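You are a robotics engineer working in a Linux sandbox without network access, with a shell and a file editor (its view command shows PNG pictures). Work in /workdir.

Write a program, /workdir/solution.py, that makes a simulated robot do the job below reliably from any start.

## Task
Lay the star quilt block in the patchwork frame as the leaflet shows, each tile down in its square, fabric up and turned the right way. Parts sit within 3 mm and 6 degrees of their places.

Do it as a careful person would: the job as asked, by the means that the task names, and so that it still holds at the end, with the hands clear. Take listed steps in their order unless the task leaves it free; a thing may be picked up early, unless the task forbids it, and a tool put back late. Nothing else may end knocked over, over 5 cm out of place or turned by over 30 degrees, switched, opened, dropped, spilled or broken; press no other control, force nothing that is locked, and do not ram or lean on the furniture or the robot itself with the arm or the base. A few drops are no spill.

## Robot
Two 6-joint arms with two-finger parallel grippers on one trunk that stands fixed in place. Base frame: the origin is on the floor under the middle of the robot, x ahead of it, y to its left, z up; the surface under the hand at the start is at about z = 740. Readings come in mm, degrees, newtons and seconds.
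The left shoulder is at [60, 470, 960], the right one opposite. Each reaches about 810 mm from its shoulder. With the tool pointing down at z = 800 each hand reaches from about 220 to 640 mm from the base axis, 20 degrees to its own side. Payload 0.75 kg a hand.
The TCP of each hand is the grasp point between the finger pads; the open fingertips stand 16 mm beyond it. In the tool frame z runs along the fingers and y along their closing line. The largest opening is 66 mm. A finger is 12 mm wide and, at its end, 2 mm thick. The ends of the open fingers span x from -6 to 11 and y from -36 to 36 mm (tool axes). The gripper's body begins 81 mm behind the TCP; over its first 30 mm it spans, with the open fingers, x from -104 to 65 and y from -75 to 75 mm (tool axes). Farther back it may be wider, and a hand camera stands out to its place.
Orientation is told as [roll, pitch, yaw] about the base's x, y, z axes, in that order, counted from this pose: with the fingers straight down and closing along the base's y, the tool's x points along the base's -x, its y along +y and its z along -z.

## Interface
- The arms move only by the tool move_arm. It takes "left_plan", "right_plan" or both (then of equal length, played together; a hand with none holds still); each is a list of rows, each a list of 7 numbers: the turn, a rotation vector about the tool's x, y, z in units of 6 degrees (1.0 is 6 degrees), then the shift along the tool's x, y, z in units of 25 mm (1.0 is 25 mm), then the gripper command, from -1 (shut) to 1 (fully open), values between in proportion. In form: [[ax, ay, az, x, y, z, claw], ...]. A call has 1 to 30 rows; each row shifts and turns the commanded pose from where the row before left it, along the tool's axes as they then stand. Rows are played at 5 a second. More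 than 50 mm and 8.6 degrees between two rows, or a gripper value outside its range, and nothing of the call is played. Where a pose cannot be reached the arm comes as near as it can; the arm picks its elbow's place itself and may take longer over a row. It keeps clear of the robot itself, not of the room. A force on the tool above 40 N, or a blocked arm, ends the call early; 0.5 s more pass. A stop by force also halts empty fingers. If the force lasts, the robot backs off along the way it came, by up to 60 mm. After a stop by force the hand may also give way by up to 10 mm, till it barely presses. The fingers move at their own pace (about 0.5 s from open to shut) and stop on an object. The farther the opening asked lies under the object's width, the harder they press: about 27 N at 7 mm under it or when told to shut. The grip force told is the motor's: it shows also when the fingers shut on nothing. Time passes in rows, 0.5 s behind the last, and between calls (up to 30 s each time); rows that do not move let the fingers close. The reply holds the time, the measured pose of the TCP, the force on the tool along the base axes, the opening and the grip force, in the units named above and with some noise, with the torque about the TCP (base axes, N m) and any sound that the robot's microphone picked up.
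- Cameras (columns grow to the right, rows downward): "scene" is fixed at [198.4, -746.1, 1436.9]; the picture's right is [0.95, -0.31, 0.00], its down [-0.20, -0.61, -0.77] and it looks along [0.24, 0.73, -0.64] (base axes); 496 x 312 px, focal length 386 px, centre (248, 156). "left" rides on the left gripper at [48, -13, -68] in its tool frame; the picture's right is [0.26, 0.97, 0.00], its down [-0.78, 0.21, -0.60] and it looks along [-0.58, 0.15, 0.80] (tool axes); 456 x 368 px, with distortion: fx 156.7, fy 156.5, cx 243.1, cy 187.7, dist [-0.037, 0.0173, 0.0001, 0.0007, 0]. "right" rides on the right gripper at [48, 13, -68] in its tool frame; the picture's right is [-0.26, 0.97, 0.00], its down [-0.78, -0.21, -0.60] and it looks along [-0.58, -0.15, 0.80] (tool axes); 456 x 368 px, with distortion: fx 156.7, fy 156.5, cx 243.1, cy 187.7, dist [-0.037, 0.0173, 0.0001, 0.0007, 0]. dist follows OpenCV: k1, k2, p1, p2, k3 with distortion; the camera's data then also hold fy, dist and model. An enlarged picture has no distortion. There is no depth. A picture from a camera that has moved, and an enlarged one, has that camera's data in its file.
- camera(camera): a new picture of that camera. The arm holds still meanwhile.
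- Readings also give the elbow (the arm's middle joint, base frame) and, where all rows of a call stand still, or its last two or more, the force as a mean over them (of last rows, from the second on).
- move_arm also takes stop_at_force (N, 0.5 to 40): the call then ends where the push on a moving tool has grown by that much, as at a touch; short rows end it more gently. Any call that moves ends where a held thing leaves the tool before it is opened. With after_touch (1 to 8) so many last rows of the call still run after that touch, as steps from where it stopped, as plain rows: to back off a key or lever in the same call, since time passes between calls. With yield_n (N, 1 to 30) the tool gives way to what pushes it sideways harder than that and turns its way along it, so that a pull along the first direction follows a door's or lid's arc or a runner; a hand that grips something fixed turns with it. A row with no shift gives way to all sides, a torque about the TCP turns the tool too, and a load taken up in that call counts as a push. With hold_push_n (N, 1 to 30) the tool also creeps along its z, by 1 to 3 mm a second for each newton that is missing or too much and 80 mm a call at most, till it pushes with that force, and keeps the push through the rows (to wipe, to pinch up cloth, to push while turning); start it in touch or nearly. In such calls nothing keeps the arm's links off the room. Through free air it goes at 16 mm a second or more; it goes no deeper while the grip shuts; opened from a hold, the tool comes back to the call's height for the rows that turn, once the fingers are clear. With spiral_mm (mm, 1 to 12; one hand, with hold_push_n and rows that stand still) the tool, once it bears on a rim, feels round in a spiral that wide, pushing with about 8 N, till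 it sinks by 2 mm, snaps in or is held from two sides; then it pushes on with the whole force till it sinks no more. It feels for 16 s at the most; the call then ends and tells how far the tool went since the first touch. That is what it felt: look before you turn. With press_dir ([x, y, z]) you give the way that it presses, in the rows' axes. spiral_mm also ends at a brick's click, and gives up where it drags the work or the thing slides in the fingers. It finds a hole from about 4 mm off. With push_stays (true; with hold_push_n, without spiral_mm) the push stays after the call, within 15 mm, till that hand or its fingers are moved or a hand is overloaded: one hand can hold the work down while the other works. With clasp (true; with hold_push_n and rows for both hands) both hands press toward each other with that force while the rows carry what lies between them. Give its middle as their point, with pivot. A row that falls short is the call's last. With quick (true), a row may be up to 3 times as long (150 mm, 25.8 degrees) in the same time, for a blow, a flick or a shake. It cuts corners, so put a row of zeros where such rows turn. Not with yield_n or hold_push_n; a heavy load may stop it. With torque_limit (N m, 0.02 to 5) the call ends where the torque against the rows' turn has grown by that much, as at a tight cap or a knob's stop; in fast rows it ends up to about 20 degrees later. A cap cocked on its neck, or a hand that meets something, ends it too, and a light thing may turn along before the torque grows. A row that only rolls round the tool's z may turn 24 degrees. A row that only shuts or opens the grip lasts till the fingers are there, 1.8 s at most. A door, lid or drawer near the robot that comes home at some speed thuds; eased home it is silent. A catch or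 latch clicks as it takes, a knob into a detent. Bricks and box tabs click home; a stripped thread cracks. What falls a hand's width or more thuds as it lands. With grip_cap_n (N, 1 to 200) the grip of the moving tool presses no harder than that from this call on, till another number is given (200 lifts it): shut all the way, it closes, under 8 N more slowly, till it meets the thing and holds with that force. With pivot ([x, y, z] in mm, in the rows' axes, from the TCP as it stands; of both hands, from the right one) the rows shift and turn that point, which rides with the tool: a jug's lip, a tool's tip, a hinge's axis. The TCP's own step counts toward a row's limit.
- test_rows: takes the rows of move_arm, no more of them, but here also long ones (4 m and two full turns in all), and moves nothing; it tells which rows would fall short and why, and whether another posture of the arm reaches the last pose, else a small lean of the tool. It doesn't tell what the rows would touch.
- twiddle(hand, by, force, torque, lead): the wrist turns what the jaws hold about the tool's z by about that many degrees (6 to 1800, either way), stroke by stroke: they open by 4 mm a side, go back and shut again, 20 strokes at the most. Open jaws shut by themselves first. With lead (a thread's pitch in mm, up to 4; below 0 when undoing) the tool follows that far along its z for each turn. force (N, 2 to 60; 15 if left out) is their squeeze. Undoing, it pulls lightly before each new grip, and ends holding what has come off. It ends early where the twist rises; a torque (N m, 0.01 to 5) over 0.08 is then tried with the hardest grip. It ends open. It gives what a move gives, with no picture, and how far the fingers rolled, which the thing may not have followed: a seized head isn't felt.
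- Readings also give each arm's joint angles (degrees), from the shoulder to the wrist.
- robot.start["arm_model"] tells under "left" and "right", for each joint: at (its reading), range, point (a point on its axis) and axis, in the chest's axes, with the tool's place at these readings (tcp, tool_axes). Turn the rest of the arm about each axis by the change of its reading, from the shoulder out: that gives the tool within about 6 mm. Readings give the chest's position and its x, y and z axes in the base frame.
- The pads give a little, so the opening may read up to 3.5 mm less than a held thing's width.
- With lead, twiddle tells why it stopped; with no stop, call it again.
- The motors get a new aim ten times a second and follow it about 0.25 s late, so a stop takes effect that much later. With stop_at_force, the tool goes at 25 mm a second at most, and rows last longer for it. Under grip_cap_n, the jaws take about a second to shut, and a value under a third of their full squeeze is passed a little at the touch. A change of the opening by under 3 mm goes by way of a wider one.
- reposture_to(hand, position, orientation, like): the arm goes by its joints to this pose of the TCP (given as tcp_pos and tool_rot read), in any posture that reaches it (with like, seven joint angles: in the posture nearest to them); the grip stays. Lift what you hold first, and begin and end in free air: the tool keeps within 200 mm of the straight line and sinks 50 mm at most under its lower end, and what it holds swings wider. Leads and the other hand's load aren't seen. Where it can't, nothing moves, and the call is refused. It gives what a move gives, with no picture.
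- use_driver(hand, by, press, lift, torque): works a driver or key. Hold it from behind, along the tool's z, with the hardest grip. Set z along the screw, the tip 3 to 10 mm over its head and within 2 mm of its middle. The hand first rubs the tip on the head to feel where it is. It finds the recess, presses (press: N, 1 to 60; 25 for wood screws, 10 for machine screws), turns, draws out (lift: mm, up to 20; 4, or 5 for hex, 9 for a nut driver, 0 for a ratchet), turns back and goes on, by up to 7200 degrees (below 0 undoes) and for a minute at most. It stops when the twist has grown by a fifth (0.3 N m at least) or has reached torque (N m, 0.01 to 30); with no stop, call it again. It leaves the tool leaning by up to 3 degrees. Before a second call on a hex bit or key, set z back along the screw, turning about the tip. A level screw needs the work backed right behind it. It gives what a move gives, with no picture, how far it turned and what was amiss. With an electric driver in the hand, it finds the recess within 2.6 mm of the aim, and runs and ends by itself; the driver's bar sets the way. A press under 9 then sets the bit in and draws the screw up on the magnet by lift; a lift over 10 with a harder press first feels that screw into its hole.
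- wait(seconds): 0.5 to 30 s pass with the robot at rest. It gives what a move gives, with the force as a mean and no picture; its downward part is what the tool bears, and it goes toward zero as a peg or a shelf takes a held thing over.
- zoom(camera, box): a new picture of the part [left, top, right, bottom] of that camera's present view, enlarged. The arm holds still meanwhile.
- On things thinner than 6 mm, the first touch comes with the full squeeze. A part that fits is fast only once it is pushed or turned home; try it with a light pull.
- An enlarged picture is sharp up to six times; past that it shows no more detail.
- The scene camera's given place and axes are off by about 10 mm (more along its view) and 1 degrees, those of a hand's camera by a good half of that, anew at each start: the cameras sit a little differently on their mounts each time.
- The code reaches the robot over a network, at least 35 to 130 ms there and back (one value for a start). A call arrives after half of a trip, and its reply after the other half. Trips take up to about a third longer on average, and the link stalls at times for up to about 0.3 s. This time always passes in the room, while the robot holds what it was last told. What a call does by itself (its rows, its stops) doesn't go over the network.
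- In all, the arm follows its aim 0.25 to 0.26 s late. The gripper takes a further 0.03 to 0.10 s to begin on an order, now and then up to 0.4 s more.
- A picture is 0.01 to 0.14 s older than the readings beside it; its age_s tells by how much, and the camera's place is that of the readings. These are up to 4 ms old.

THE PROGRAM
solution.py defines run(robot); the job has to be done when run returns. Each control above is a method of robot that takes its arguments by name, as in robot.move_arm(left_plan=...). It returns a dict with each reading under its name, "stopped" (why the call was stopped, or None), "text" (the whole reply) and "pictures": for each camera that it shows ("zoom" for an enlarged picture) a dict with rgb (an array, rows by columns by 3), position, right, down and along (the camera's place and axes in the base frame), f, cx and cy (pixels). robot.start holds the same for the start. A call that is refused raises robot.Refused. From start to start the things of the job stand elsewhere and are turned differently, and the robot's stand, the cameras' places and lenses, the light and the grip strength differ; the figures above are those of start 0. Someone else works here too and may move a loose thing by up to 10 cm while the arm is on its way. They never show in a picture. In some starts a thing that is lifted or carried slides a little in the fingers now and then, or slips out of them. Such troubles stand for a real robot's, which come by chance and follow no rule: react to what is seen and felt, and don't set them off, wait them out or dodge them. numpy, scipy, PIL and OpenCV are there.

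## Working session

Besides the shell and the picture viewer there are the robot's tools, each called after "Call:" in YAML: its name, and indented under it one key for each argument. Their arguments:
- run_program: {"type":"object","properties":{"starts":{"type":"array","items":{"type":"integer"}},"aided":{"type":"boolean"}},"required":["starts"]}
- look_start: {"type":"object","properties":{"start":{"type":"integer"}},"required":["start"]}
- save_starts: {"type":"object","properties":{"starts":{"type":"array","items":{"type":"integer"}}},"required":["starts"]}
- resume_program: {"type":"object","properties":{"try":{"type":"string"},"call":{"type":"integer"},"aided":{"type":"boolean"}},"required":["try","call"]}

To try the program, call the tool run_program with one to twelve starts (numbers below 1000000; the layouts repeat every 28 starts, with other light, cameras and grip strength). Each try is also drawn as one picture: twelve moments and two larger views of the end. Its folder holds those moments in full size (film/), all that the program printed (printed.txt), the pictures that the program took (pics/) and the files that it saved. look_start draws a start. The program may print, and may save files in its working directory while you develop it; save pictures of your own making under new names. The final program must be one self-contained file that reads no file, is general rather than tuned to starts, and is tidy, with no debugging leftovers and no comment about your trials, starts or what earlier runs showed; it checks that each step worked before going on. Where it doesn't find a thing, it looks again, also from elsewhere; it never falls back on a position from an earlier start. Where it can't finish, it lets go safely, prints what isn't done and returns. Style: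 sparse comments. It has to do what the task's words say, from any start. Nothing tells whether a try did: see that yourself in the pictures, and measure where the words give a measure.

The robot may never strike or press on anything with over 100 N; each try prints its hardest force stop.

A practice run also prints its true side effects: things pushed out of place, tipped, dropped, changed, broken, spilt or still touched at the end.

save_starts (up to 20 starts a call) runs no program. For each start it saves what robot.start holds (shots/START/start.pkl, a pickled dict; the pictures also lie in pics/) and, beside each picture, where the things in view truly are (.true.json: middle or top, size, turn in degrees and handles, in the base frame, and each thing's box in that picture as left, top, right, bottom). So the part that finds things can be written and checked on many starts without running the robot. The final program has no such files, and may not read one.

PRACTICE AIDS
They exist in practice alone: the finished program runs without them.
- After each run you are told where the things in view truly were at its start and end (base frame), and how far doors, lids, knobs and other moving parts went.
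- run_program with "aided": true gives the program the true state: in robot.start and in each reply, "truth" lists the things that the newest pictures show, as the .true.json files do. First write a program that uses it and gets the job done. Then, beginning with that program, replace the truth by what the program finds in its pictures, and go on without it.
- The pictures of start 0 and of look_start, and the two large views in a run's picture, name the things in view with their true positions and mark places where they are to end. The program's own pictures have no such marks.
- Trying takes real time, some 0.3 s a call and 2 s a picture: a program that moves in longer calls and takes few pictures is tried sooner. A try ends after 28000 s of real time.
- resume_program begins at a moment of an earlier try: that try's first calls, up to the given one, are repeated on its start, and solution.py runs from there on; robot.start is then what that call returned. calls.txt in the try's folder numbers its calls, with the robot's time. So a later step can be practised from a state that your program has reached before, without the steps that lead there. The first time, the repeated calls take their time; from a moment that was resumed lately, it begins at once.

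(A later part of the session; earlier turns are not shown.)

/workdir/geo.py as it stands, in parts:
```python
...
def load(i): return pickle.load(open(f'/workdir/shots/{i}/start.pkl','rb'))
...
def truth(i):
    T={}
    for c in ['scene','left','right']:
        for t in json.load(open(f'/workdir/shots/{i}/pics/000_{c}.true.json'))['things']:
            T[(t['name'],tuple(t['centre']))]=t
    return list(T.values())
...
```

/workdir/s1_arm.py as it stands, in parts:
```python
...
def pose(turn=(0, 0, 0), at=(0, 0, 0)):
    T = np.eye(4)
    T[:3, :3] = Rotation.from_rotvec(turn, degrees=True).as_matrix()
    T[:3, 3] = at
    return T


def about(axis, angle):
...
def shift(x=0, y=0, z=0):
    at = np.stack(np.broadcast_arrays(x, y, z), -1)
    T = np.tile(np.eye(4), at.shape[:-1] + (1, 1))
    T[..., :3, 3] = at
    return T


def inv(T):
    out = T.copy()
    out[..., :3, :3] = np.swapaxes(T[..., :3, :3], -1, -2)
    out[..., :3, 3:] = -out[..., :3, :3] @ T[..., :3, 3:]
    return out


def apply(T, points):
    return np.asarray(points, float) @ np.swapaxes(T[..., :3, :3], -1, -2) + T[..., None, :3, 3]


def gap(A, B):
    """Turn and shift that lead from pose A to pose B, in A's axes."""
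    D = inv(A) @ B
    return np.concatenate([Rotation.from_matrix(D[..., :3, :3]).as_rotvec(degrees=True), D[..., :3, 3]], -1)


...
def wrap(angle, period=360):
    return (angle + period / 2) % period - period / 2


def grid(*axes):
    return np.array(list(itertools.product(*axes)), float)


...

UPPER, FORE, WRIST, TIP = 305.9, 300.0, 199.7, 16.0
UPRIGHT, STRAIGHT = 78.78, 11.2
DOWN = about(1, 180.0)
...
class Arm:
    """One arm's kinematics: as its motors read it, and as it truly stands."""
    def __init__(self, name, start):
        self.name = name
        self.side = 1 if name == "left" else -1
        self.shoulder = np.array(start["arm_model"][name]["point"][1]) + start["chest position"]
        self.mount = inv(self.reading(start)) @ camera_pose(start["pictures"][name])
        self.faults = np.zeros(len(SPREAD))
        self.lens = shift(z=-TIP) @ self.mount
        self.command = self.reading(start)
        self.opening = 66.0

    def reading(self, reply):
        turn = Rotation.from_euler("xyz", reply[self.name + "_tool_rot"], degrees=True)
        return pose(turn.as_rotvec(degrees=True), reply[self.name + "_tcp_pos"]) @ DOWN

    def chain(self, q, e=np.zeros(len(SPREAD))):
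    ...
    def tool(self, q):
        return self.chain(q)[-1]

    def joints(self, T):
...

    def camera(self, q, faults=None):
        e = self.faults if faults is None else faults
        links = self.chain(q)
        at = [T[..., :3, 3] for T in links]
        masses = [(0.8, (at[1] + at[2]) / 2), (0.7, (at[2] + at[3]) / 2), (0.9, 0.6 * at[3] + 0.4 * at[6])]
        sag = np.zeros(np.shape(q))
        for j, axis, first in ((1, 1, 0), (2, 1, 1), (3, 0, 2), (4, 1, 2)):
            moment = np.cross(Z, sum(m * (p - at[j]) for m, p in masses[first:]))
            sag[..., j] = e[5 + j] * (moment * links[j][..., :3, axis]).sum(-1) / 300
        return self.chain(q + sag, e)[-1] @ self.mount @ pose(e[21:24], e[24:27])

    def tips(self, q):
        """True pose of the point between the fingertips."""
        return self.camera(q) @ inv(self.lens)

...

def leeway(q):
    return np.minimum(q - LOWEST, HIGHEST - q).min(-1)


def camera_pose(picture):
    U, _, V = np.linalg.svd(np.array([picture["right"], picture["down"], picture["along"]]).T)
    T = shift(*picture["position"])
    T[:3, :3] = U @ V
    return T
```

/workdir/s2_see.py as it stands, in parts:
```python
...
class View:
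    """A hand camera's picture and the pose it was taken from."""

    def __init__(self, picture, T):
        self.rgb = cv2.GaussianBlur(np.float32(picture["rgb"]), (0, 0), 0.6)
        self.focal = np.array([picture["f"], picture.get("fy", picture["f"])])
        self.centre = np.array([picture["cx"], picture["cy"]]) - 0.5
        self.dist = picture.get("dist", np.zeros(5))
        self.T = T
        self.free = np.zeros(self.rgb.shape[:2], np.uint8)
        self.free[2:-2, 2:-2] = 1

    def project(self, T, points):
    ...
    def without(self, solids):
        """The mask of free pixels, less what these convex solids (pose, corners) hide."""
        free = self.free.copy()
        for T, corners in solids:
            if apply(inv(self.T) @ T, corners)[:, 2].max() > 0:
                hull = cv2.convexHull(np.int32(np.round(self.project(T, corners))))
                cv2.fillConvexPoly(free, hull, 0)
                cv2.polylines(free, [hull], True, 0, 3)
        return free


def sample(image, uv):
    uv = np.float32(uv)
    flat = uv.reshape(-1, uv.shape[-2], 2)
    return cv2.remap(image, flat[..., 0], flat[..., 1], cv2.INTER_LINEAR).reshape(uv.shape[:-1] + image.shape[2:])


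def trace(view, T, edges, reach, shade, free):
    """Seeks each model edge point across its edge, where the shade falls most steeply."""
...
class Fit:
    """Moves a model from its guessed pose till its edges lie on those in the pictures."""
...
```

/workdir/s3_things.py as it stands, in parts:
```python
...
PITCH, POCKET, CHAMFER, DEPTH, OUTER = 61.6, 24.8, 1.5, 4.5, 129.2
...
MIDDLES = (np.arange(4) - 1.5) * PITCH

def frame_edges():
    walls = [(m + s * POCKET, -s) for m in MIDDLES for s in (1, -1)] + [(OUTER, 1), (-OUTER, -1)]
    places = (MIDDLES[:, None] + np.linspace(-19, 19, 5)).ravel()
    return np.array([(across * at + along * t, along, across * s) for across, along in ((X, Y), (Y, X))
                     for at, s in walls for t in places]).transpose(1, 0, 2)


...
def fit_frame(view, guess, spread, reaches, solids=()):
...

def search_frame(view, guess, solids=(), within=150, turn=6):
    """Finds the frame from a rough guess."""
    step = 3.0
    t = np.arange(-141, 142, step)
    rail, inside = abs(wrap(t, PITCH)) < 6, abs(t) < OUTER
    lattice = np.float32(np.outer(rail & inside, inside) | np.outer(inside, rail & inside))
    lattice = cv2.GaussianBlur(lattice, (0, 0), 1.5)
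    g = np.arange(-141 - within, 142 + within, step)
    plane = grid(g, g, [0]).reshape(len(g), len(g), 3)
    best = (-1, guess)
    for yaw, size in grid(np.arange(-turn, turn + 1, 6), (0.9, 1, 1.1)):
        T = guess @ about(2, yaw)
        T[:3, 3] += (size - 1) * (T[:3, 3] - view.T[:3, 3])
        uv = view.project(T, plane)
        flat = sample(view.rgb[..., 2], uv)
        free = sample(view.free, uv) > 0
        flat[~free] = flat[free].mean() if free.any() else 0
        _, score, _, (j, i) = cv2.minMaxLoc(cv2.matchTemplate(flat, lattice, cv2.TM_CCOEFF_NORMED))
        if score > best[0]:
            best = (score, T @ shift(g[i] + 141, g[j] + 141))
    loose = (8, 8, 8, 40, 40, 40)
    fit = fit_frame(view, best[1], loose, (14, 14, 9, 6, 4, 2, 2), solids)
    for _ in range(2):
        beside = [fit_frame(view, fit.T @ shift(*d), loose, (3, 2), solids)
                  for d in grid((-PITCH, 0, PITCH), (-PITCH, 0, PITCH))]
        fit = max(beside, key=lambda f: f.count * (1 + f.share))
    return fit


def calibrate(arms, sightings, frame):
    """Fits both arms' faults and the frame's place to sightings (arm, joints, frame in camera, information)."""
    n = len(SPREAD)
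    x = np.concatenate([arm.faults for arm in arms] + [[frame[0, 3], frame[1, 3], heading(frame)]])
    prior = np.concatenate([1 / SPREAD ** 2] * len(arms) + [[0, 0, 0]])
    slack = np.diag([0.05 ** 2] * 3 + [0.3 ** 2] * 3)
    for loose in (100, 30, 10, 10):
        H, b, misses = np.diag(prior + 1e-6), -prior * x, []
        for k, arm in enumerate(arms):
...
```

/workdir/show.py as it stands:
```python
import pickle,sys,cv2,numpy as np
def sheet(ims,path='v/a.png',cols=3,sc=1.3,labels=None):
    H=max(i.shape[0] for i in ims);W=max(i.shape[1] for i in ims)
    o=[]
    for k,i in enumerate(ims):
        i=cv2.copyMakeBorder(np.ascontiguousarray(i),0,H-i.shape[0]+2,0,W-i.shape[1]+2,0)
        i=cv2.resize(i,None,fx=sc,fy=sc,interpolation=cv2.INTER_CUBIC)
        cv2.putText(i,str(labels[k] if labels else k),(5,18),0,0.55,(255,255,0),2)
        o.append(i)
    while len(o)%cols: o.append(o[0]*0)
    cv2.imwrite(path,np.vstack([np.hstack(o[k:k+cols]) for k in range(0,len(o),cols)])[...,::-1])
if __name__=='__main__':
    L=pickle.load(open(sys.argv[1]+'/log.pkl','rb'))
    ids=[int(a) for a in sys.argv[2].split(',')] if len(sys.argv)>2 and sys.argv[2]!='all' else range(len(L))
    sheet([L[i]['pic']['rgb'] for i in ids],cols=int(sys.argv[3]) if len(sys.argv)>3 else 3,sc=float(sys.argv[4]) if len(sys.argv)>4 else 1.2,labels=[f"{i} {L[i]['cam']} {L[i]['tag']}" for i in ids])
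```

View /workdir/v/a.png

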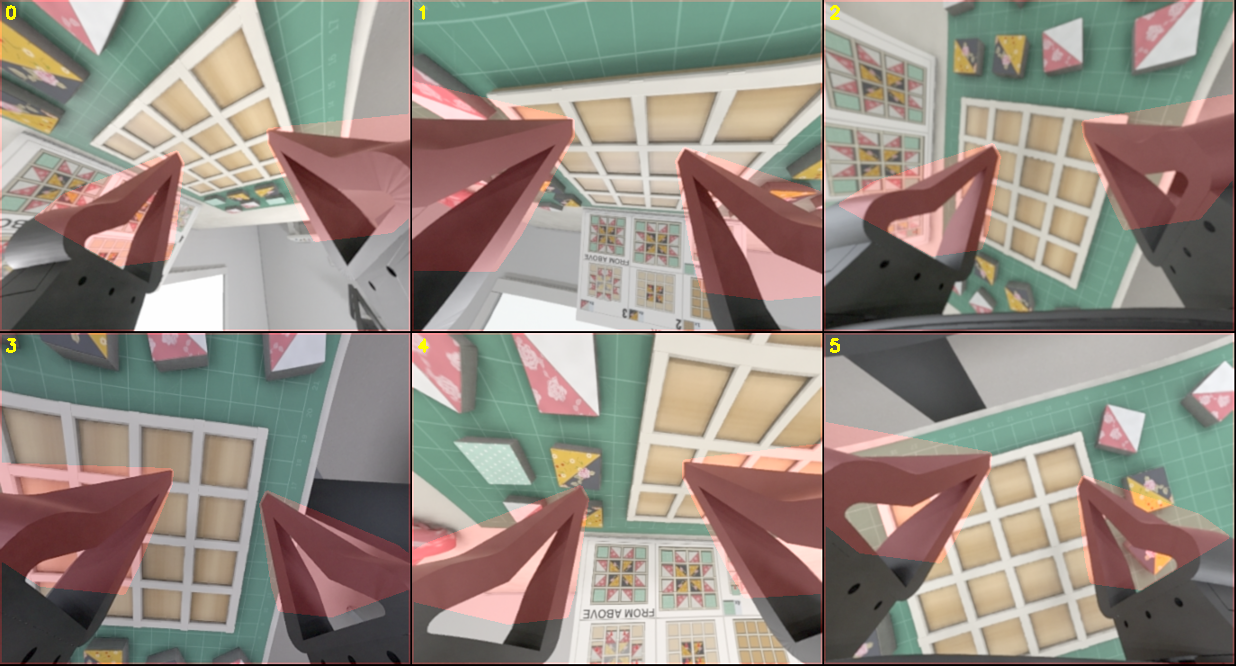

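```bash
cd /workdir
cp s3_things.py s3_old.py
cat > b4.py <<'E'
exec(open('s1_arm.py').read()+open('s2_see.py').read()+open('s3_things.py').read())
import pickle,geo
np.set_printoptions(precision=2,suppress=True,linewidth=200)
D=pickle.load(open('cal3.pkl','rb'));C={0:(482,-30),1:(532,20),7:(432,120)}
def mk(r):
    v=View.__new__(View);v.name,v.rgb,v.focal,v.centre,v.dist,v.T,v.free=r;return v
for st,(F,VV,_) in D.items():
  for h in('left','right'):
    acc={};W=[]
    for k,r in enumerate(VV):
        v=mk(r)
        if v.name!=h: continue
        def get(T,P):
            uv=v.project(T,P);ok=(sample(v.free,uv)>0)&(uv[:,1]<200);return sample(v.rgb,uv)[ok]
        rails=get(F,grid((-PITCH,0,PITCH),MIDDLES,[0]))
        if len(rails)<3: continue
        w=np.median(rails,0);W.append(w)
        def add(n,c):
            if len(c): acc.setdefault(n,[]).append(np.median(c,0)/w)
        add('floor',get(F,grid(MIDDLES,MIDDLES,[-4.5])));add('mat',get(F,grid([-150],MIDDLES,[-12])))
        for t in geo.truth(st):
            T=F@shift(t['centre'][0]-C[st][0],t['centre'][1]-C[st][1],3)@about(2,t['yaw'])
            if np.linalg.norm(T[:3,3]-v.T[:3,3])>300: continue
            g=grid(np.arange(-18,19,4),np.arange(-18,19,4),[0]);n=t['name'][:3]
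            add(n+'+',get(T,g[g.sum(1)>8]));add(n+'-',get(T,g[g.sum(1)<-8]))
    W=np.array(W);print(st,h,'white',W.mean(0).round(),W.std(0).round())
    print('   ',' '.join(f"{n}{np.median(a,0)}" for n,a in sorted(acc.items())))
    if st==7: print('   sd',' '.join(f"{n}{np.std(a,0)}" for n,a in sorted(acc.items())))
  for k,r in enumerate(VV):
    v=mk(r);c=[fit_frame(v,F@shift(*d),(8,8,8,40,40,40),(3,2)) for d in grid((-PITCH,0,PITCH),(-PITCH,0,PITCH))]
    s=sorted(f.count for f in c)
    if s[-2]>s[-1]*.9: print(k,[(f.count,round(float(f.share),2)) for f in c if f.count>s[-1]*.8])
E
python3 b4.py
```

```text
0 left white [192. 187. 176.] [13. 12. 12.]
    floor[0.88 0.76 0.57] gre+[0.75 0.96 0.95] gre-[0.78 0.98 0.97] mat[0.33 0.58 0.5 ] red+[1.06 1.09 1.18] red-[0.95 0.52 0.6 ] yel+[0.9  0.71 0.24] yel-[0.33 0.34 0.38]
0 right white [212. 205. 191.] [10.  9.  9.]
    floor[0.87 0.76 0.59] gre+[0.72 0.91 0.9 ] gre-[0.73 0.92 0.91] mat[0.33 0.58 0.5 ] red+[1.04 1.08 1.17] red-[0.91 0.5  0.57] yel+[0.88 0.69 0.25] yel-[0.29 0.3  0.34]
0 [(179, 0.61), (198, 0.71)]
2 [(211, 0.67), (234, 0.82)]
6 [(206, 0.74), (182, 0.73), (225, 0.77)]
7 [(170, 0.59), (179, 0.78)]
8 [(182, 0.64), (157, 0.54), (191, 0.75), (160, 0.58)]
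10 [(161, 0.58), (167, 0.81)]
12 [(216, 0.69), (253, 0.88), (231, 0.68)]
13 [(209, 0.73), (229, 0.71), (201, 0.63), (205, 0.63)]
14 [(160, 0.65), (169, 0.83), (145, 0.5), (155, 0.58)]
15 [(194, 0.67), (175, 0.59), (212, 0.74), (178, 0.67)]
17 [(126, 0.42), (146, 0.52), (148, 0.52), (155, 0.55), (130, 0.5), (137, 0.49), (139, 0.49)]
18 [(140, 0.51), (141, 0.71), (141, 0.57), (138, 0.8)]
24 [(173, 0.75), (169, 0.57)]
25 [(140, 0.58), (168, 0.62), (147, 0.54), (135, 0.77), (161, 0.81), (142, 0.71)]
26 [(195, 0.74), (210, 0.82), (171, 0.63)]
29 [(154, 0.85), (132, 0.59), (146, 0.69), (134, 0.5)]
30 [(201, 0.71), (176, 0.55), (187, 0.54)]
31 [(180, 0.8), (180, 0.63), (173, 0.71), (175, 0.59)]
32 [(163, 0.76), (154, 0.54), (147, 0.66), (148, 0.52)]
33 [(214, 0.77), (240, 0.71), (263, 0.83), (212, 0.79), (260, 0.77)]
35 [(158, 0.81), (145, 0.68), (158, 0.58), (141, 0.49)]
36 [(117, 0.53), (122, 0.41), (134, 0.64), (139, 0.53), (124, 0.81), (134, 0.71)]
37 [(221, 0.81), (199, 0.65), (186, 0.61)]
38 [(227, 0.77), (238, 0.65), (262, 0.75), (213, 0.63)]
39 [(169, 0.81), (155, 0.68), (168, 0.58), (154, 0.5)]
40 [(270, 0.84), (230, 0.71), (259, 0.68)]
1 left white [155. 151. 155.] [11. 11. 11.]
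    floor[0.88 0.75 0.57] gre+[0.67 0.88 0.86] gre-[0.67 0.87 0.87] mat[0.33 0.57 0.5 ] red+[1.07 1.12 1.2 ] red-[0.97 0.5  0.58] yel+[0.95 0.74 0.25] yel-[0.29 0.3  0.36]
1 right white [182. 178. 164.] [11. 11. 10.]
    floor[0.87 0.72 0.57] gre+[0.76 0.97 0.96] gre-[0.75 0.96 0.96] mat[0.34 0.58 0.51] red+[0.98 1.02 1.11] red-[0.87 0.48 0.55] yel+[0.85 0.65 0.23] yel-[0.29 0.3  0.33]
2 [(217, 0.77), (271, 0.84), (257, 0.76)]
3 [(141, 0.48), (150, 0.59), (140, 0.81)]
5 [(167, 0.54), (149, 0.51), (173, 0.57), (162, 0.58), (178, 0.62)]
6 [(190, 0.79), (235, 0.86), (196, 0.66), (220, 0.78), (192, 0.57)]
10 [(149, 0.78), (170, 0.61), (176, 0.77), (151, 0.68)]
11 [(168, 0.7), (192, 0.91), (154, 0.54), (178, 0.67)]
12 [(135, 0.52), (132, 0.73)]
13 [(192, 0.73), (213, 0.8), (180, 0.67), (177, 0.7)]
15 [(124, 0.47), (127, 0.53), (132, 0.67), (132, 0.84)]
16 [(144, 0.61), (146, 0.82), (151, 0.5), (144, 0.61)]
17 [(108, 0.43), (111, 0.59), (124, 0.45), (124, 0.61)]
18 [(176, 0.63), (158, 0.57), (190, 0.78)]
20 [(205, 0.68), (227, 0.79), (183, 0.71)]
21 [(176, 0.63), (190, 0.76), (161, 0.55)]
22 [(237, 0.72), (252, 0.81)]
23 [(201, 0.79), (191, 0.65)]
24 [(156, 0.68), (149, 0.53), (158, 0.77), (146, 0.57)]
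27 [(204, 0.61), (183, 0.65), (212, 0.75), (172, 0.67)]
28 [(131, 0.44), (128, 0.52), (149, 0.57), (145, 0.65), (138, 0.57), (144, 0.68), (126, 0.71)]
29 [(226, 0.75), (212, 0.63)]
30 [(213, 0.85), (203, 0.69), (178, 0.67)]
32 [(179, 0.59), (207, 0.67), (223, 0.79), (193, 0.8)]
33 [(185, 0.67), (230, 0.78), (186, 0.57), (208, 0.66)]
34 [(243, 0.91), (213, 0.74), (221, 0.75)]
37 [(145, 0.7), (144, 0.51), (177, 0.78), (179, 0.61), (148, 0.71)]
40 [(132, 0.56), (133, 0.44), (140, 0.77), (138, 0.57)]
42 [(196, 0.69), (200, 0.77)]
7 left white [209. 205. 194.] [10. 10. 10.]
    floor[0.88 0.73 0.55] mat[0.35 0.6  0.52] red+[1.07 1.1  1.19] red-[0.93 0.51 0.58] yel+[0.93 0.73 0.26] yel-[0.33 0.33 0.38]
   sd floor[0.04 0.04 0.04] mat[0.06 0.12 0.1 ] red+[0.05 0.05 0.05] red-[0.05 0.03 0.04] yel+[0.03 0.02 0.03] yel-[0.07 0.06 0.03]
7 right white [226. 215. 197.] [16. 16. 14.]
    floor[0.87 0.74 0.56] gre+[0.74 0.93 0.92] gre-[0.79 1.   0.98] mat[0.35 0.6  0.52] red+[1.02 1.05 1.14] red-[0.92 0.49 0.57] yel+[0.87 0.69 0.25] yel-[0.29 0.3  0.34]
   sd floor[0.02 0.03 0.04] gre+[0.06 0.08 0.08] gre-[0.04 0.05 0.05] mat[0.01 0.01 0.01] red+[0.05 0.06 0.07] red-[0.06 0.08 0.08] yel+[0.06 0.05 0.02] yel-[0.1  0.09 0.06]
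0 [(137, 0.52), (118, 0.6), (147, 0.83)]
2 [(227, 0.74), (251, 0.86)]
5 [(252, 0.74), (275, 0.88)]
6 [(194, 0.61), (213, 0.77)]
7 [(173, 0.55), (192, 0.65), (163, 0.64), (176, 0.69), (198, 0.83), (164, 0.82)]
9 [(222, 0.7), (229, 0.81), (188, 0.72)]
10 [(144, 0.49), (148, 0.64), (149, 0.6), (146, 0.81)]
11 [(178, 0.56), (189, 0.71), (196, 0.65), (205, 0.82), (165, 0.83)]
12 [(138, 0.53), (143, 0.8)]
14 [(166, 0.58), (163, 0.79), (155, 0.46), (153, 0.55)]
16 [(209, 0.7), (218, 0.84)]
20 [(194, 0.73), (225, 0.83), (187, 0.62), (210, 0.68)]
21 [(108, 0.57), (110, 0.85), (112, 0.42), (110, 0.58)]
22 [(112, 0.62), (115, 0.49), (118, 0.86), (119, 0.67)]
24 [(163, 0.66), (149, 0.51), (169, 0.83), (137, 0.52)]
25 [(129, 0.68), (132, 0.53), (156, 0.84), (146, 0.6)]
30 [(172, 0.62), (189, 0.77)]
31 [(157, 0.81), (187, 0.68), (184, 0.81), (156, 0.59), (157, 0.74)]
32 [(214, 0.59), (237, 0.75), (240, 0.65), (265, 0.76)]
33 [(133, 0.54), (128, 0.44), (136, 0.65), (133, 0.49), (118, 0.68), (128, 0.5)]
36 [(154, 0.68), (191, 0.86), (191, 0.69), (154, 0.78), (159, 0.59)]
37 [(152, 0.7), (138, 0.5), (167, 0.78), (163, 0.63), (134, 0.67)]
38 [(162, 0.82), (189, 0.79), (171, 0.61), (179, 0.65), (160, 0.49)]
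39 [(190, 0.88), (197, 0.73), (159, 0.78), (164, 0.6)]
40 [(136, 0.53), (133, 0.42), (138, 0.61), (142, 0.48), (150, 0.81), (150, 0.61)]
42 [(163, 0.55), (172, 0.64), (173, 0.57), (180, 0.7), (154, 0.73), (148, 0.56), (149, 0.7)]
```

```bash
cd /workdir; python3 - <<'E'
s=open('s3_old.py').read()
cal=s[s.index('def calibrate'):]
fe=s[s.index('def frame_edges'):s.index('def search_frame')]
new='''# ---------------------------------------------------------------- the things

PITCH, POCKET, CHAMFER, DEPTH, OUTER = 61.6, 24.8, 1.5, 4.5, 129.2
HALF, THICK = 24.0, 15.0
FRAME_TOP, MAT_TOP = 755.0, 743.0
MIDDLES = (np.arange(4) - 1.5) * PITCH
TILE_BOX = grid((-HALF, HALF), (-HALF, HALF), (0, -THICK))
# The room that the leaflet on its stand takes up, in the frame's axes.
LEAFLET = np.array([(x, y, z) for x, z in ((190, -15), (335, 320), (480, -15)) for y in (-215, 255)], float)

# Colours relative to the frame's rails.
YELLOW, RED, GREEN, BLACK, WHITE, RAIL, FLOOR, MAT = range(8)
TONES = np.float32([(.90, .70, .25), (.93, .50, .58), (.75, .95, .93), (.30, .30, .35),
                    (1.05, 1.08, 1.17), (1, 1, 1), (.88, .75, .57), (.33, .58, .50)])
NAMES = ("yellow and black", "red and white", "green")
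OTHER_HALF = ([BLACK], [WHITE, RAIL], [GREEN])


def colours(rgb):
    """How likely each pixel (relative to the rails) is to show each of the tones."""
    d = np.log(rgb + 0.04)[..., None, :] - np.log(TONES + 0.04)
    light = d.mean(-1)
    cost = ((d * d).sum(-1) - 3 * light ** 2) / 0.08 ** 2 + (light / 0.22) ** 2
    p = np.exp((cost.min(-1, keepdims=True) - cost) / 2)
    return p / p.sum(-1, keepdims=True)


def plan_view(views, T, half, step):
    """The tones on the plane of T, merged from these views, and where any view saw it."""
    xs, ys = (np.arange(-h, h + 1, step) for h in half)
    plane = np.stack(np.meshgrid(xs, ys, [0.0], indexing="ij"), -1)[:, :, 0]
    total, weights = 0, 1e-9
    for view in views:
        uv = view.project(T, plane)
        ray = (inv(T) @ view.T)[:3, 3] - plane
        detail = ray[..., 2] * (200 / np.linalg.norm(ray, axis=-1)) ** 3 / 200
        weight = np.float32(detail ** 2 * (sample(view.free, uv) > 0) * (detail > 0.06))[..., None]
        total, weights = total + weight * sample(view.rgb, uv) / view.white, weights + weight
    seen = weights > 1e-6
    return np.float32(colours(total / weights) * seen), seen[..., 0], plane


'''+fe+'''def search_frame(view, guess, empty, solids):
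    """Finds the frame, whose empty pockets are given, from a rough guess."""
    t = np.arange(-180, 181, 3.0)
    x, y = np.meshgrid(t, t, indexing="ij")
    floor = sum(np.maximum(abs(x - a), abs(y - b)) < POCKET for a, b in empty) + 0 * x
    rails = (np.minimum(abs(wrap(x, PITCH)), abs(wrap(y, PITCH))) < 6) & (np.maximum(abs(x), abs(y)) < OUTER)
    pattern = np.float32(np.dstack([2 * floor - 1, rails - rails.mean(), -0.5 * floor - rails]))
    best = (-np.inf, guess)
    for yaw, size in grid((-12, -6, 0, 6, 12), (0.9, 1, 1.1)):
        T = guess @ about(2, yaw)
        T[:3, 3] += (size - 1) * (T[:3, 3] - view.T[:3, 3])
        p, _, plane = plan_view([view], T, (345, 345), 3.0)
        maps = np.dstack([p[..., FLOOR], p[..., RAIL] + p[..., WHITE], p[..., MAT]])
        _, score, _, (j, i) = cv2.minMaxLoc(cv2.matchTemplate(maps, pattern, cv2.TM_CCORR))
        if score / size ** 2 > best[0]:
            best = (score / size ** 2, T @ shift(*plane[i + 60, j + 60]))
    return fit_frame(view, best[1], (8, 8, 8, 40, 40, 40), (14, 14, 9, 6, 4, 2, 2), solids)


def rail_colour(view, T):
    uv = view.project(T, grid((-PITCH, 0, PITCH), np.arange(-120, 121, 10), [0]))
    return np.median(sample(view.rgb, uv)[sample(view.free, uv) > 0], 0)


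'''+cal+'''# A tile's axes lie in the middle of its fabric; its yellow or red half is toward +x +y.
FABRIC = grid(np.arange(-20, 21, 4), np.arange(-20, 21, 4), [0])
FIRST, SECOND = FABRIC.sum(1) > 4, FABRIC.sum(1) < -4
TILE_EDGES = np.array([(HALF * n + t * np.cross(Z, n), np.cross(Z, n), n)
                       for n in (X, Y, -X, -Y) for t in np.linspace(-19, 19, 12)]
                      + [(t * (X - Y), X - Y, -0.7 * (X + Y)) for t in np.linspace(-18, 18, 14)]).transpose(1, 0, 2)


def fit_tile(views, kind, guess, spread, reaches):
    def find(view, T, reach):
        points, _, outward = TILE_EDGES
        second = points.sum(1) < -1
        use = np.ones(len(points), bool)
        if kind == GREEN:
            use = abs(points).max(1) == HALF
        elif kind == YELLOW:
            use = ~second | ((((inv(T) @ view.T)[:3, 3] - points) * outward).sum(1) < 0)
        cloth = sample(view.rgb, view.project(T, FABRIC))
        tone = np.where(second[use, None], np.median(cloth[SECOND], 0), np.median(cloth[FIRST], 0))[:, None]
        return trace(view, T, TILE_EDGES[:, use], reach,
                     lambda rgb: -np.linalg.norm((rgb - tone) * (1, 0.5, 0.5), axis=-1), view.free)

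    return Fit(views, guess, spread, find, reaches)


def likeness(view, kind, T):
    """How well the picture shows such a tile at T (0 to 1), and the share of it that is in sight."""
    uv = view.project(T, FABRIC)
    free = sample(view.free, uv) > 0
    p = colours(sample(view.rgb, uv) / view.white)
    halves = p[FIRST & free, kind], p[SECOND & free][:, OTHER_HALF[kind]].sum(1)
    return min(h.sum() / (len(h) + 1) for h in halves), free.mean()


def spot_tiles(views, middle, half):
    """Rough (kind, pose) of the tiles that lie about this place."""
    T = shift(middle[0], middle[1], MAT_TOP + THICK + 2)
    p, _, plane = plan_view(views, T, np.add(half, 42), 2.0)
    t = np.arange(-42, 43, 2.0)
    patch = np.stack(np.meshgrid(t, t, [0.0], indexing="ij"), -1)[:, :, 0]
    found = []
    for kind in (YELLOW, RED, GREEN):
        maps = np.dstack([p[..., kind], p[..., OTHER_HALF[kind]].sum(-1)])
        yaws, scores = np.arange(0, 90 if kind == GREEN else 360, 10), []
        for yaw in yaws:
            local = apply(about(2, -yaw), patch)
            size, diagonal = abs(local).max(-1), local.sum(-1)
            first, second, ring = (m / m.sum() for m in (
                (size < HALF) & (diagonal > 0), (size < HALF) & (diagonal < 0), abs(size - HALF - 3.5) < 2.5))
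            spill = ring if kind == GREEN else ring + second / 2
            pattern = np.dstack([0.6 * first - spill, 0.4 * second - (kind == RED) * 0.1 * ring])
            scores.append(cv2.matchTemplate(maps, np.float32(pattern), cv2.TM_CCORR))
        score, which = np.max(scores, 0), np.argmax(scores, 0)
        peaks = (score > 0.48) & (score == cv2.dilate(score, np.ones((21, 21), np.uint8)))
        found += [(score[i, j], kind, T @ shift(*plane[i + 21, j + 21]) @ about(2, yaws[which[i, j]]))
                  for i, j in np.argwhere(peaks)]
    return [f[1:] for f in sorted(found, key=lambda f: -f[0])]


'''
open('s3_things.py','w').write(new)
s=open('s1_arm.py').read()
s=s.replace("UPPER, FORE, WRIST, TIP = 305.9, 300.0, 199.7, 16.0","UPPER, FORE, WRIST = 305.9, 300.0, 199.7\nTIPS = shift(3.6, 0, 16.6)")
s=s.replace("        self.lens = shift(z=-TIP) @ self.mount\n","")
s=s[:s.index("    def camera(self")]+'''    def tips(self, q, faults=None):
        """True pose of the point between the fingertips at these joint readings."""
        e = self.faults if faults is None else faults
        links = self.chain(q)
        at = [T[..., :3, 3] for T in links]
        masses = [(0.8, (at[1] + at[2]) / 2), (0.7, (at[2] + at[3]) / 2), (0.9, 0.6 * at[3] + 0.4 * at[6])]
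        sag = np.zeros(np.shape(q))
        for j, axis, first in ((1, 1, 0), (2, 1, 1), (3, 0, 2), (4, 1, 2)):
            moment = np.cross(Z, sum(m * (p - at[j]) for m, p in masses[first:]))
            sag[..., j] = e[5 + j] * (moment * links[j][..., :3, axis]).sum(-1) / 300
        return self.chain(q + sag, e)[-1] @ TIPS

    def camera(self, q, faults=None):
        e = self.faults if faults is None else faults
        return self.tips(q, e) @ inv(TIPS) @ self.mount @ pose(e[21:24], e[24:27])

    def solve(self, T, rounds=6):
        """Joint readings at which the fingertips truly stand at T."""
        q = self.joints(T @ inv(TIPS))
        for _ in range(rounds):
            q = self.joints(T @ inv(self.tips(q)) @ self.tool(q))
        return q


def finger_section(width, behind):
    """Corners of the +y finger at these distances behind its tip, in the fingertips' axes."""
    b = np.asarray(behind, float)
    inner, outer = width / 2 + 0 * b, width / 2 + 1.8 + 0.37 * b
    return np.concatenate([np.stack(p, -1) for p in (
        (-5 - 0.17 * b, inner, -b), (5 + 0.38 * b, inner, -b),
        (5 + 0.23 * b, outer, -b), (-5 - 0.17 * b, outer, -b))])


def finger_solids(width):
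    parts = finger_section(width, (0, 45)), grid((-26, 20), (width / 2, width / 2 + 24), (-45, -70))
    root = grid((-36, 5), (width / 2 - 3, width / 2 + 24), (-62, -85))
    return [part * (1, s, 1) for part in (np.vstack(parts), root) for s in (1, -1)]


'''+s[s.index("def leeway"):]
open('s1_arm.py','w').write(s)
s=open('s2_see.py').read()
s=s.replace("def __init__(self, picture, T):","def __init__(self, picture, T, white):").replace("        self.T = T\n        self.free","        self.T, self.white = T, white\n        self.free")
s=s.replace("            if apply(inv(self.T) @ T, corners)[:, 2].max() > 0:\n                hull = cv2.convexHull(np.int32(np.round(self.project(T, corners))))",
"""            points = (corners + np.linspace(0, 1, 6)[:, None, None, None] * (corners[:, None] - corners)).reshape(-1, 3)
            local = apply(inv(self.T) @ T, points)
            points = points[local[:, 2] > 0.2 * np.linalg.norm(local, axis=1)]
            if len(points):
                hull = cv2.convexHull(np.int32(np.round(self.project(T, points))))""")
open('s2_see.py','w').write(s)
E
cat > b5.py <<'E'
exec(open('s1_arm.py').read()+open('s2_see.py').read()+open('s3_things.py').read())
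import pickle,geo,time
from show import sheet
np.set_printoptions(precision=1,suppress=True,linewidth=200)
ims=[];C={0:(482,-30),1:(532,20),7:(432,120)}
for st in (0,1,7):
    L=pickle.load(open(f'runs/007_start{st}/log.pkl','rb'));s0=geo.load(st)
    arms=[Arm(h,s0) for h in('left','right')];S=[];F=shift(480,30,755);t0=time.time();V=[]
    def mk(a,q,pic,w):
        v=View(pic,a.camera(q),w);v.free=v.without([(a.tips(q),c) for c in finger_solids(66)]+([(F,LEAFLET)] if S else []));return v
    for a in arms[::-1]:
        E=[e for e in L if e['cam']==a.name][:12];W=[]
        a.mount=inv(a.reading(E[0]['state']))@camera_pose(E[0]['pic'])
        for e in E:
            q=a.joints(a.reading(e['state']));v=mk(a,q,e['pic'],np.median(W,0) if W else np.percentile(e['pic']['rgb'],88,(0,1)))
            f=search_frame(v,F,grid(MIDDLES,MIDDLES),[])
            if f.count>100 and f.share>.5:
                S.append((a,q,inv(v.T)@f.T,f.information));W.append(rail_colour(v,f.T));F,m=calibrate(arms,S,F)
        a.white=np.median(W,0);a.E=E
    print(st,F[:3,3],m,time.time()-t0);t0=time.time()
    V=[mk(a,a.joints(a.reading(e['state'])),e['pic'],a.white) for a in arms for e in a.E]
    for v in V[3],V[15]: im=(255*(v.rgb/255)**.6);im[v.free==0,0]+=50;ims.append(im.clip(0,255).astype(np.uint8))
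    sp=spot_tiles(V,F[:2,3],(260,460));print(len(sp),time.time()-t0)
    TT=[(dict(y=0,r=1,g=2)[t['name'][0]],F@shift(t['centre'][0]-C[st][0],t['centre'][1]-C[st][1],sum(t['foot_top_z'])/2+7.5-755)@about(2,t['yaw']+180*(t['name'][0]=='r')),t['tilt']) for t in geo.truth(st)]
    for k,T in sp:
        vs=sorted([v for v in V if likeness(v,k,T)[1]>.9],key=lambda v:np.linalg.norm(v.T[:3,3]-T[:3,3]))[:3]
        if not vs: print(k,T[:2,3],'noview');continue
        f=fit_tile(vs,k,T,(6,6,10,10,10,6),(5,3,2,1.5));f1=fit_tile(vs[:1],k,T,(6,6,10,10,10,6),(5,3,2,1.5))
        kk,Tt,tl=min(TT,key=lambda t:np.linalg.norm(t[1][:3,3]-T[:3,3]));g=gap(Tt,f.T);g[2]=wrap(g[2],90)
        if st==0 or kk!=k or abs(g[3:]).max()>2 or abs(g[:3]).max()>3: print(k,kk,tl,g,gap(f.T,f1.T),'%.2f %.2f d%.0f'%(f.share,likeness(vs[0],k,f.T)[0],np.linalg.norm(vs[0].T[:3,3]-T[:3,3])))
sheet(ims,cols=3,sc=.8)
E
python3 b5.py
```

```text
0 [493.1 -29.5 755. ] [0.8 1.  1.4 1.1 0.9 1.1 1.3 1.1 1.  0.6 1.2 1.2 0.6 0.7 1.  1.1 0.7 1.1 1.1 0.8 0.6 0.6 0.8 0.7] 22.29175639152527
16 2.2246997356414795
2 2 0 [-0.2  0.2  0.1 -0.8 -0.6 -0.6] [ 0.4  0.9 -0.3 -0.1  0.5  0.7] 0.86 0.84 d224
2 2 0 [-0.1  0.1  0.5  0.9 -0.3 -1.4] [-0.3  0.2 -0.1 -0.7 -0.1  0.9] 0.80 0.89 d219
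1 1 0 [-0.1  0.3  0.  -0.6 -0.6 -0.5] [ 0.  -0.6 -0.3  0.3 -0.1  0.3] 0.77 0.70 d226
2 2 0 [ 0.2  0.1 -0.2  1.1  0.5 -1. ] [-0.4  0.4 -0.1 -0.2 -0.3  0.2] 0.90 0.79 d248
1 1 0 [ 1.7  0.6 -0.3 -0.7  1.  -1.2] [-1.8 -1.5  0.1  0.2 -0.1  1.4] 0.81 0.67 d171
1 1 0 [ 0.7 -1.1 -0.6  0.1  2.2 -2. ] [-0.4  0.7 -0.  -0.1 -2.3  1.9] 0.88 0.78 d262
1 1 0 [ 0.4 -0.3 -0.   0.1  1.4 -1.2] [-0.1 -0.2  0.   0.1  0.4 -0.4] 0.89 0.69 d181
0 0 0 [-2.1  0.7 -0.5  0.8 -1.1 -1.3] [ 4.3 -1.   0.7 -2.2 -0.2  1.1] 0.77 0.76 d250
1 1 0 [ 0.1 -0.5 -0.5  0.8 -0.7 -1. ] [ 3.3  0.5  0.2 -0.2 -0.   0.7] 0.94 0.71 d182
2 2 0 [-0.4  0.2  0.3 -1.2 -1.4 -2. ] [ 0.4 -0.4  0.2  0.6  1.   1.8] 0.85 0.76 d245
0 0 0 [ 0.6 -1.1  0.   1.9  0.3  0.7] [-0.2  0.2  0.1 -0.5  0.2 -0.4] 0.69 0.75 d192
0 0 0 [-0.6  0.7  0.3 -1.4 -0.3 -0.9] [ 0.4 -0.5 -0.1  0.8 -0.1  1.4] 0.55 0.69 d161
0 0 0 [-0.4  0.3  0.3  0.1 -0.4 -0.5] [ 1.9 -0.  -0.2 -0.4  2.1  2.6] 0.52 0.72 d205
1 1 0 [ 0.6 -0.8 -1.   0.2  0.7 -1.7] [ 0.7  0.4  0.2 -7.5 -7.1  2.8] 0.86 0.05 d461
1 1 0 [-0.9  2.5  3.5 -2.5  1.6 -1.9] [-1.4 -0.2 -2.2  0.2 -0.5  1.5] 0.71 0.46 d463
1 1 6 [-1.2 -5.6 -0.7 -0.1  1.3 -1.1] [-0.6 -0.3  0.2  3.5 -2.6  1.6] 0.78 0.80 d331
1 [533.3  20.1 755. ] [  0.7   0.5   0.5   0.8   0.6   0.9   1.1   0.3   0.7   0.8   0.8   0.6 164.4   0.7   0.6   0.7   1.    1.2   0.8   0.8   0.9   0.5   0.9   0.6] 24.550913095474243
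15 2.7013673782348633
2 2 0 [ 0.6 -0.6  0.1  0.8  2.4 -1.9] [ 0.2  2.   0.7 -3.5 -2.3  4.1] 0.76 0.81 d332
1 1 0 [ 0.8 -0.9 -0.  -8.5 -1.9  2.4] [0. 0. 0. 0. 0. 0.] 0.87 0.59 d461
7 [429.6 117.  755. ] [0.8 0.8 0.6 0.9 0.7 0.8 0.7 0.9 1.4 0.7 1.2 0.8 2.1 2.7 3.2 1.9 2.4 1.5 1.9 1.1 6.9 3.1 2.2 2.8] 23.034525632858276
16 2.249232769012451
1 1 0 [ 0.3 -1.2 -0.5  1.3 -0.3 -2.1] [ 1.4  1.1  0.2 -1.2  0.1 -0.3] 0.60 0.68 d132
```

View /workdir/v/a.png

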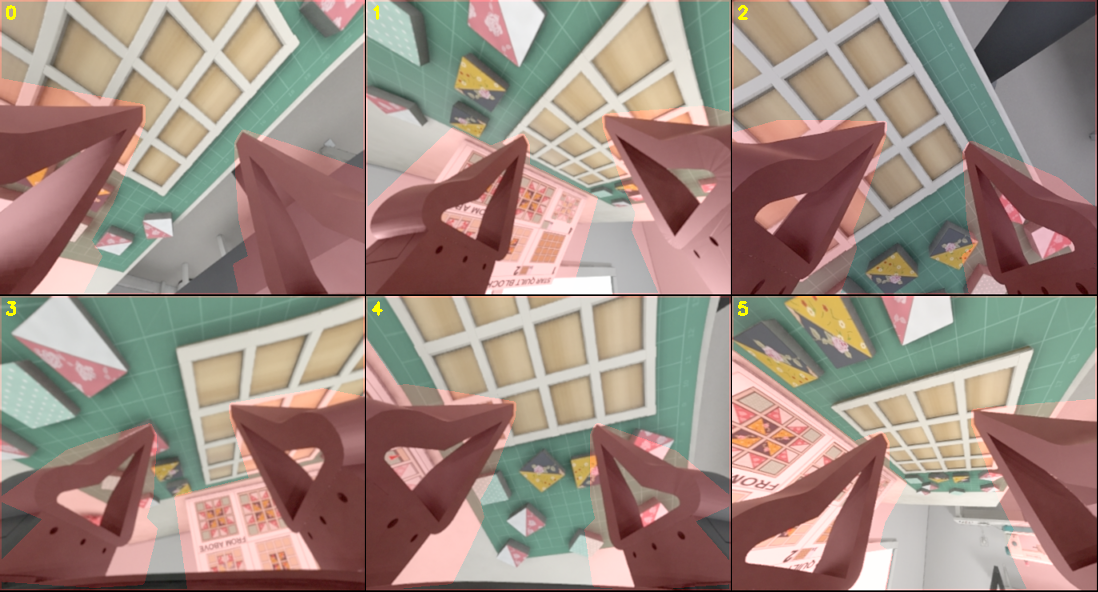

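```bash
cd /workdir; cat > b6.py <<'E'
exec(open('s1_arm.py').read()+open('s2_see.py').read()+open('s3_things.py').read())
import pickle,geo,time
np.set_printoptions(precision=2,suppress=True,linewidth=200)
D=pickle.load(open('cal3.pkl','rb'))
for st in (7,0):
    L=pickle.load(open(f'runs/007_start{st}/log.pkl','rb'));s0=geo.load(st);F=D[st][0]
    arms=[Arm(h,s0) for h in('left','right')];S=[]
    for a,(fa,_,mo) in zip(arms,D[st][2]):
        a.faults,a.mount=fa,mo
        for e in [e for e in L if e['cam']==a.name]:
            q=a.joints(a.reading(e['state']));v=View(e['pic'],a.camera(q),1);v.free=v.without([(a.tips(q),c) for c in finger_solids(66)]+[(F,LEAFLET)])
            f=fit_frame(v,F,(8,8,8,40,40,40),(6,4,2,2));S.append((a,q,inv(v.T)@f.T,f.information,e['pic']['age_s'],f))
    F,m=calibrate(arms,S,F)
    for a in arms:
        own=[s for s in S if s[0] is a];r=np.array([gap(F,a.camera(s[1])@s[2]) for s in own]);print(st,a.name,r.std(0),np.median([s[5].doubt for s in own],0))
        if st==7 and a.name=='right':
            for s,x in list(zip(own,r))[:14]: print(x,s[1].round(),s[4],s[2][:3,3].round())
E
python3 b6.py
```

```text
7 left [0.09 0.08 0.04 0.15 0.19 0.19] [0.13 0.12 0.07 0.11 0.13 0.17]
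7 right [0.13 0.12 0.05 0.44 0.5  0.91] [0.11 0.11 0.06 0.11 0.13 0.16]
[ 0.13  0.07  0.02  0.01  0.45 -0.21] [ 60.  60.  40. -10.  92. -78.] 0.085 [-141.   62.  148.]
[-0.05  0.19  0.1  -0.57  0.09  0.23] [ 56.  35.  75.   9.  53. -36.] 0.101 [-46. -24. 257.]
[ 0.12  0.03  0.03 -0.42 -0.05 -0.53] [49. 52. 45. 10. 75. -6.] 0.092 [ 68.  -7. 223.]
[-0.13  0.04  0.05  0.04  0.23 -0.06] [ 54.  36.  79.   2.  44. -34.] 0.093 [ 14.  -1. 249.]
[ 0.04  0.01  0.08 -0.23 -0.45 -0.27] [ 61.  49.  47.  -9.  81. -15.] 0.083 [ 22.  28. 252.]
[-0.05 -0.05 -0.06  0.2   0.17  0.3 ] [58. 34. 75. -2. 54. 33.] 0.075 [ 89. -44. 244.]
[-0.09 -0.09 -0.03  0.03  0.   -0.27] [60. 54. 42.  4. 78. 63.] 0.099 [ 89. -13. 200.]
[-0.17 -0.01 -0.05 -0.18 -0.08  0.07] [ 55.  45.  63.  25.  51. 132.] 0.093 [ 77. -84. 161.]
[ 0.27 -0.34 -0.03  1.69  1.88  4.11] [ 50.  61.  24.   7.  76. 167.] 0.073 [-57. -87. 192.]
[-0.01 -0.04  0.03 -0.23 -0.29 -0.12] [42. 60. 41. 33. 63. 95.] 0.097 [ -18. -101.  149.]
[ 0.02  0.   -0.08  0.41  0.09 -0.12] [45. 59. 45. 35. 72. 98.] 0.07 [ 64. -86. 124.]
[-0.35 -0.07 -0.06  0.09 -0.2  -0.11] [ 60.  46.  61.   5.  52. 139.] 0.084 [ 58. -90. 159.]
[ 0.11 -0.06  0.02  0.25  0.54  0.18] [ 66.  53.  53. -17.  72.  71.] 0.098 [117. -10. 161.]
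[ 0.13 -0.11 -0.01  0.11 -0.66 -0.63] [ 67.  58.  31. -16.  80.  23.] 0.089 [ 23. -50. 220.]
0 left [0.06 0.08 0.08 0.25 0.19 0.22] [0.11 0.1  0.07 0.11 0.13 0.16]
0 right [0.09 0.09 0.04 0.19 0.19 0.17] [0.12 0.12 0.07 0.12 0.14 0.18]
```

```bash
cd /workdir; cat > b7.py <<'E'
exec(open('s1_arm.py').read())
import pickle,geo
np.set_printoptions(precision=2,suppress=True,linewidth=200)
L=pickle.load(open(f'runs/007_start7/log.pkl','rb'));a=Arm('right',geo.load(7))
E=[e for e in L if e['cam']=='right']
M=[inv(a.reading(e['state']))@camera_pose(e['pic']) for e in E]
g=np.array([gap(M[0],m) for m in M]);print(g.std(0),abs(g).max(0),g[8])
d=np.array([a.joints(a.reading(e['state']))-np.delete(e['state']['right_joint angles'],2) for e in E]);print(d.mean(0),d.std(0),d[8],E[8]['state']['right_joint angles'],E[8]['state']['right_contact_force'],E[8]['state']['right_tcp_pos'])
print(np.array([gap(a.tool(np.delete(e['state']['right_joint angles'],2)),a.reading(e['state'])) for e in E]).std(0))
E
python3 b7.py
```

```text
[0.03 0.03 0.03 0.32 0.4  0.25] [0.06 0.09 0.07 1.45 1.29 0.71] [ 0.06  0.02 -0.02 -0.31  0.75 -0.05]
[ 0.01 -0.02  0.03 -0.   -0.04  0.05] [0.03 0.07 0.11 0.07 0.1  0.07] [ 0.01  0.04 -0.19  0.01  0.22  0.12] [50.4, 61.0, 0.0, 23.9, 6.8, 75.6, 166.9] [-8.5, -10.1, -1.6] [460.6, 50.4, 893.5]
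[0.05 0.06 0.05 0.28 0.33 0.36]
```

```bash
cd /workdir
cat > e6.py <<'E'
import pickle
def run(robot):
    rng=np.random.default_rng(0);rec=[]
    arms={h:Arm(h,robot.start) for h in('left','right')}
    for h,a in arms.items():
        r=robot.reposture_to(hand=h,position=[330,a.side*430,980],orientation=[0,0,0]);a.command=shift(330,a.side*430,980)@DOWN;print(r['time_s'],r[h+'_tcp_pos'],r['text'][:80])
    a=arms['right'];a.q=a.joints(a.command)
    def go(qs,still=0):
        rows=[]
        for q in qs:
            n=int(max(abs(q-a.q)/[3,3,3,5,5,6]))+1
            for k in range(1,n+1):
                T=a.tool(a.q+(q-a.q)*k/n);g=gap(a.command,T);rows.append([*map(float,g[:3]/6),*map(float,g[3:]/25),1]);a.command=T
            a.q=q.copy()
        rows+=[[0]*6+[1]]*still
        for k in range(0,len(rows),30): r=robot.move_arm(right_plan=rows[k:k+30])
        return a.joints(a.reading(r))
    base=[shift(570,-10,840)@about(0,14)@about(2,180)@about(1,36)@DOWN,shift(510,-60,840)@about(2,180)@about(1,27)@DOWN,shift(400,-120,840)@about(2,90)@about(1,9)@DOWN]
    band=np.array([.3,2,1.2,.6,.7,.6])
    for B in base:
      print(a.solve(B))
      for trial in range(24):
        mode=trial%4;T=shift(*rng.uniform(-8,0,3))@B;qt=a.solve(T)
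        go([a.solve(shift(-30,-40,40)@T),a.solve(shift(*rng.uniform(-3,3,2),25)@T)]);q0=a.q.copy()
        q=go([a.solve(shift(z=2)@T)]);way=np.sign(a.q-q0);hist=[]
        for it in range(9):
            P=a.tips(q);e=np.r_[Rotation.from_matrix(T[:3,:3]@P[:3,:3].T).as_rotvec(degrees=True),T[:3,3]-P[:3,3]]
            hist.append((q,a.q.copy(),e))
            if np.hypot(*e[3:5])<.7 and abs(e[5])<3 and abs(e[2])<1: break
            if mode==0: dq=.8*(qt-q)
            else:
                Ps=a.tips(q+np.eye(6)*.1);J=np.c_[Rotation.from_matrix(Ps[:,:3,:3]@P[:3,:3].T).as_rotvec(degrees=True),Ps[:,:3,3]-P[:3,3]].T*10
                W=np.array([.4,.4,1,1,1,.15 if abs(e[5])<2.5 else .6]);R=np.array([.5,4,3,.5,.5,.3])*(1 if abs(e[5])<2.5 else np.array([1,.3,.5,1,1,1]))
                dq=np.linalg.solve((J.T*W**2)@J+np.diag(R**2),J.T@(W**2*e))
                if mode>=2:
                    flip=(np.sign(dq)!=way)&(abs(dq)>[.05,.15,.2,.12,.12,.3]);dq=dq+flip*np.sign(dq)*band*(.35 if mode==2 else .65);way=np.where(flip,np.sign(dq),way)
            q=go([np.minimum(a.q+dq,[170,69.9,170,170,125,174])])
        rec.append((mode,hist))
    pickle.dump(rec,open('rec.pkl','wb'))
E
cat s1_arm.py e6.py > solution.py
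```

```text
(no output)
```

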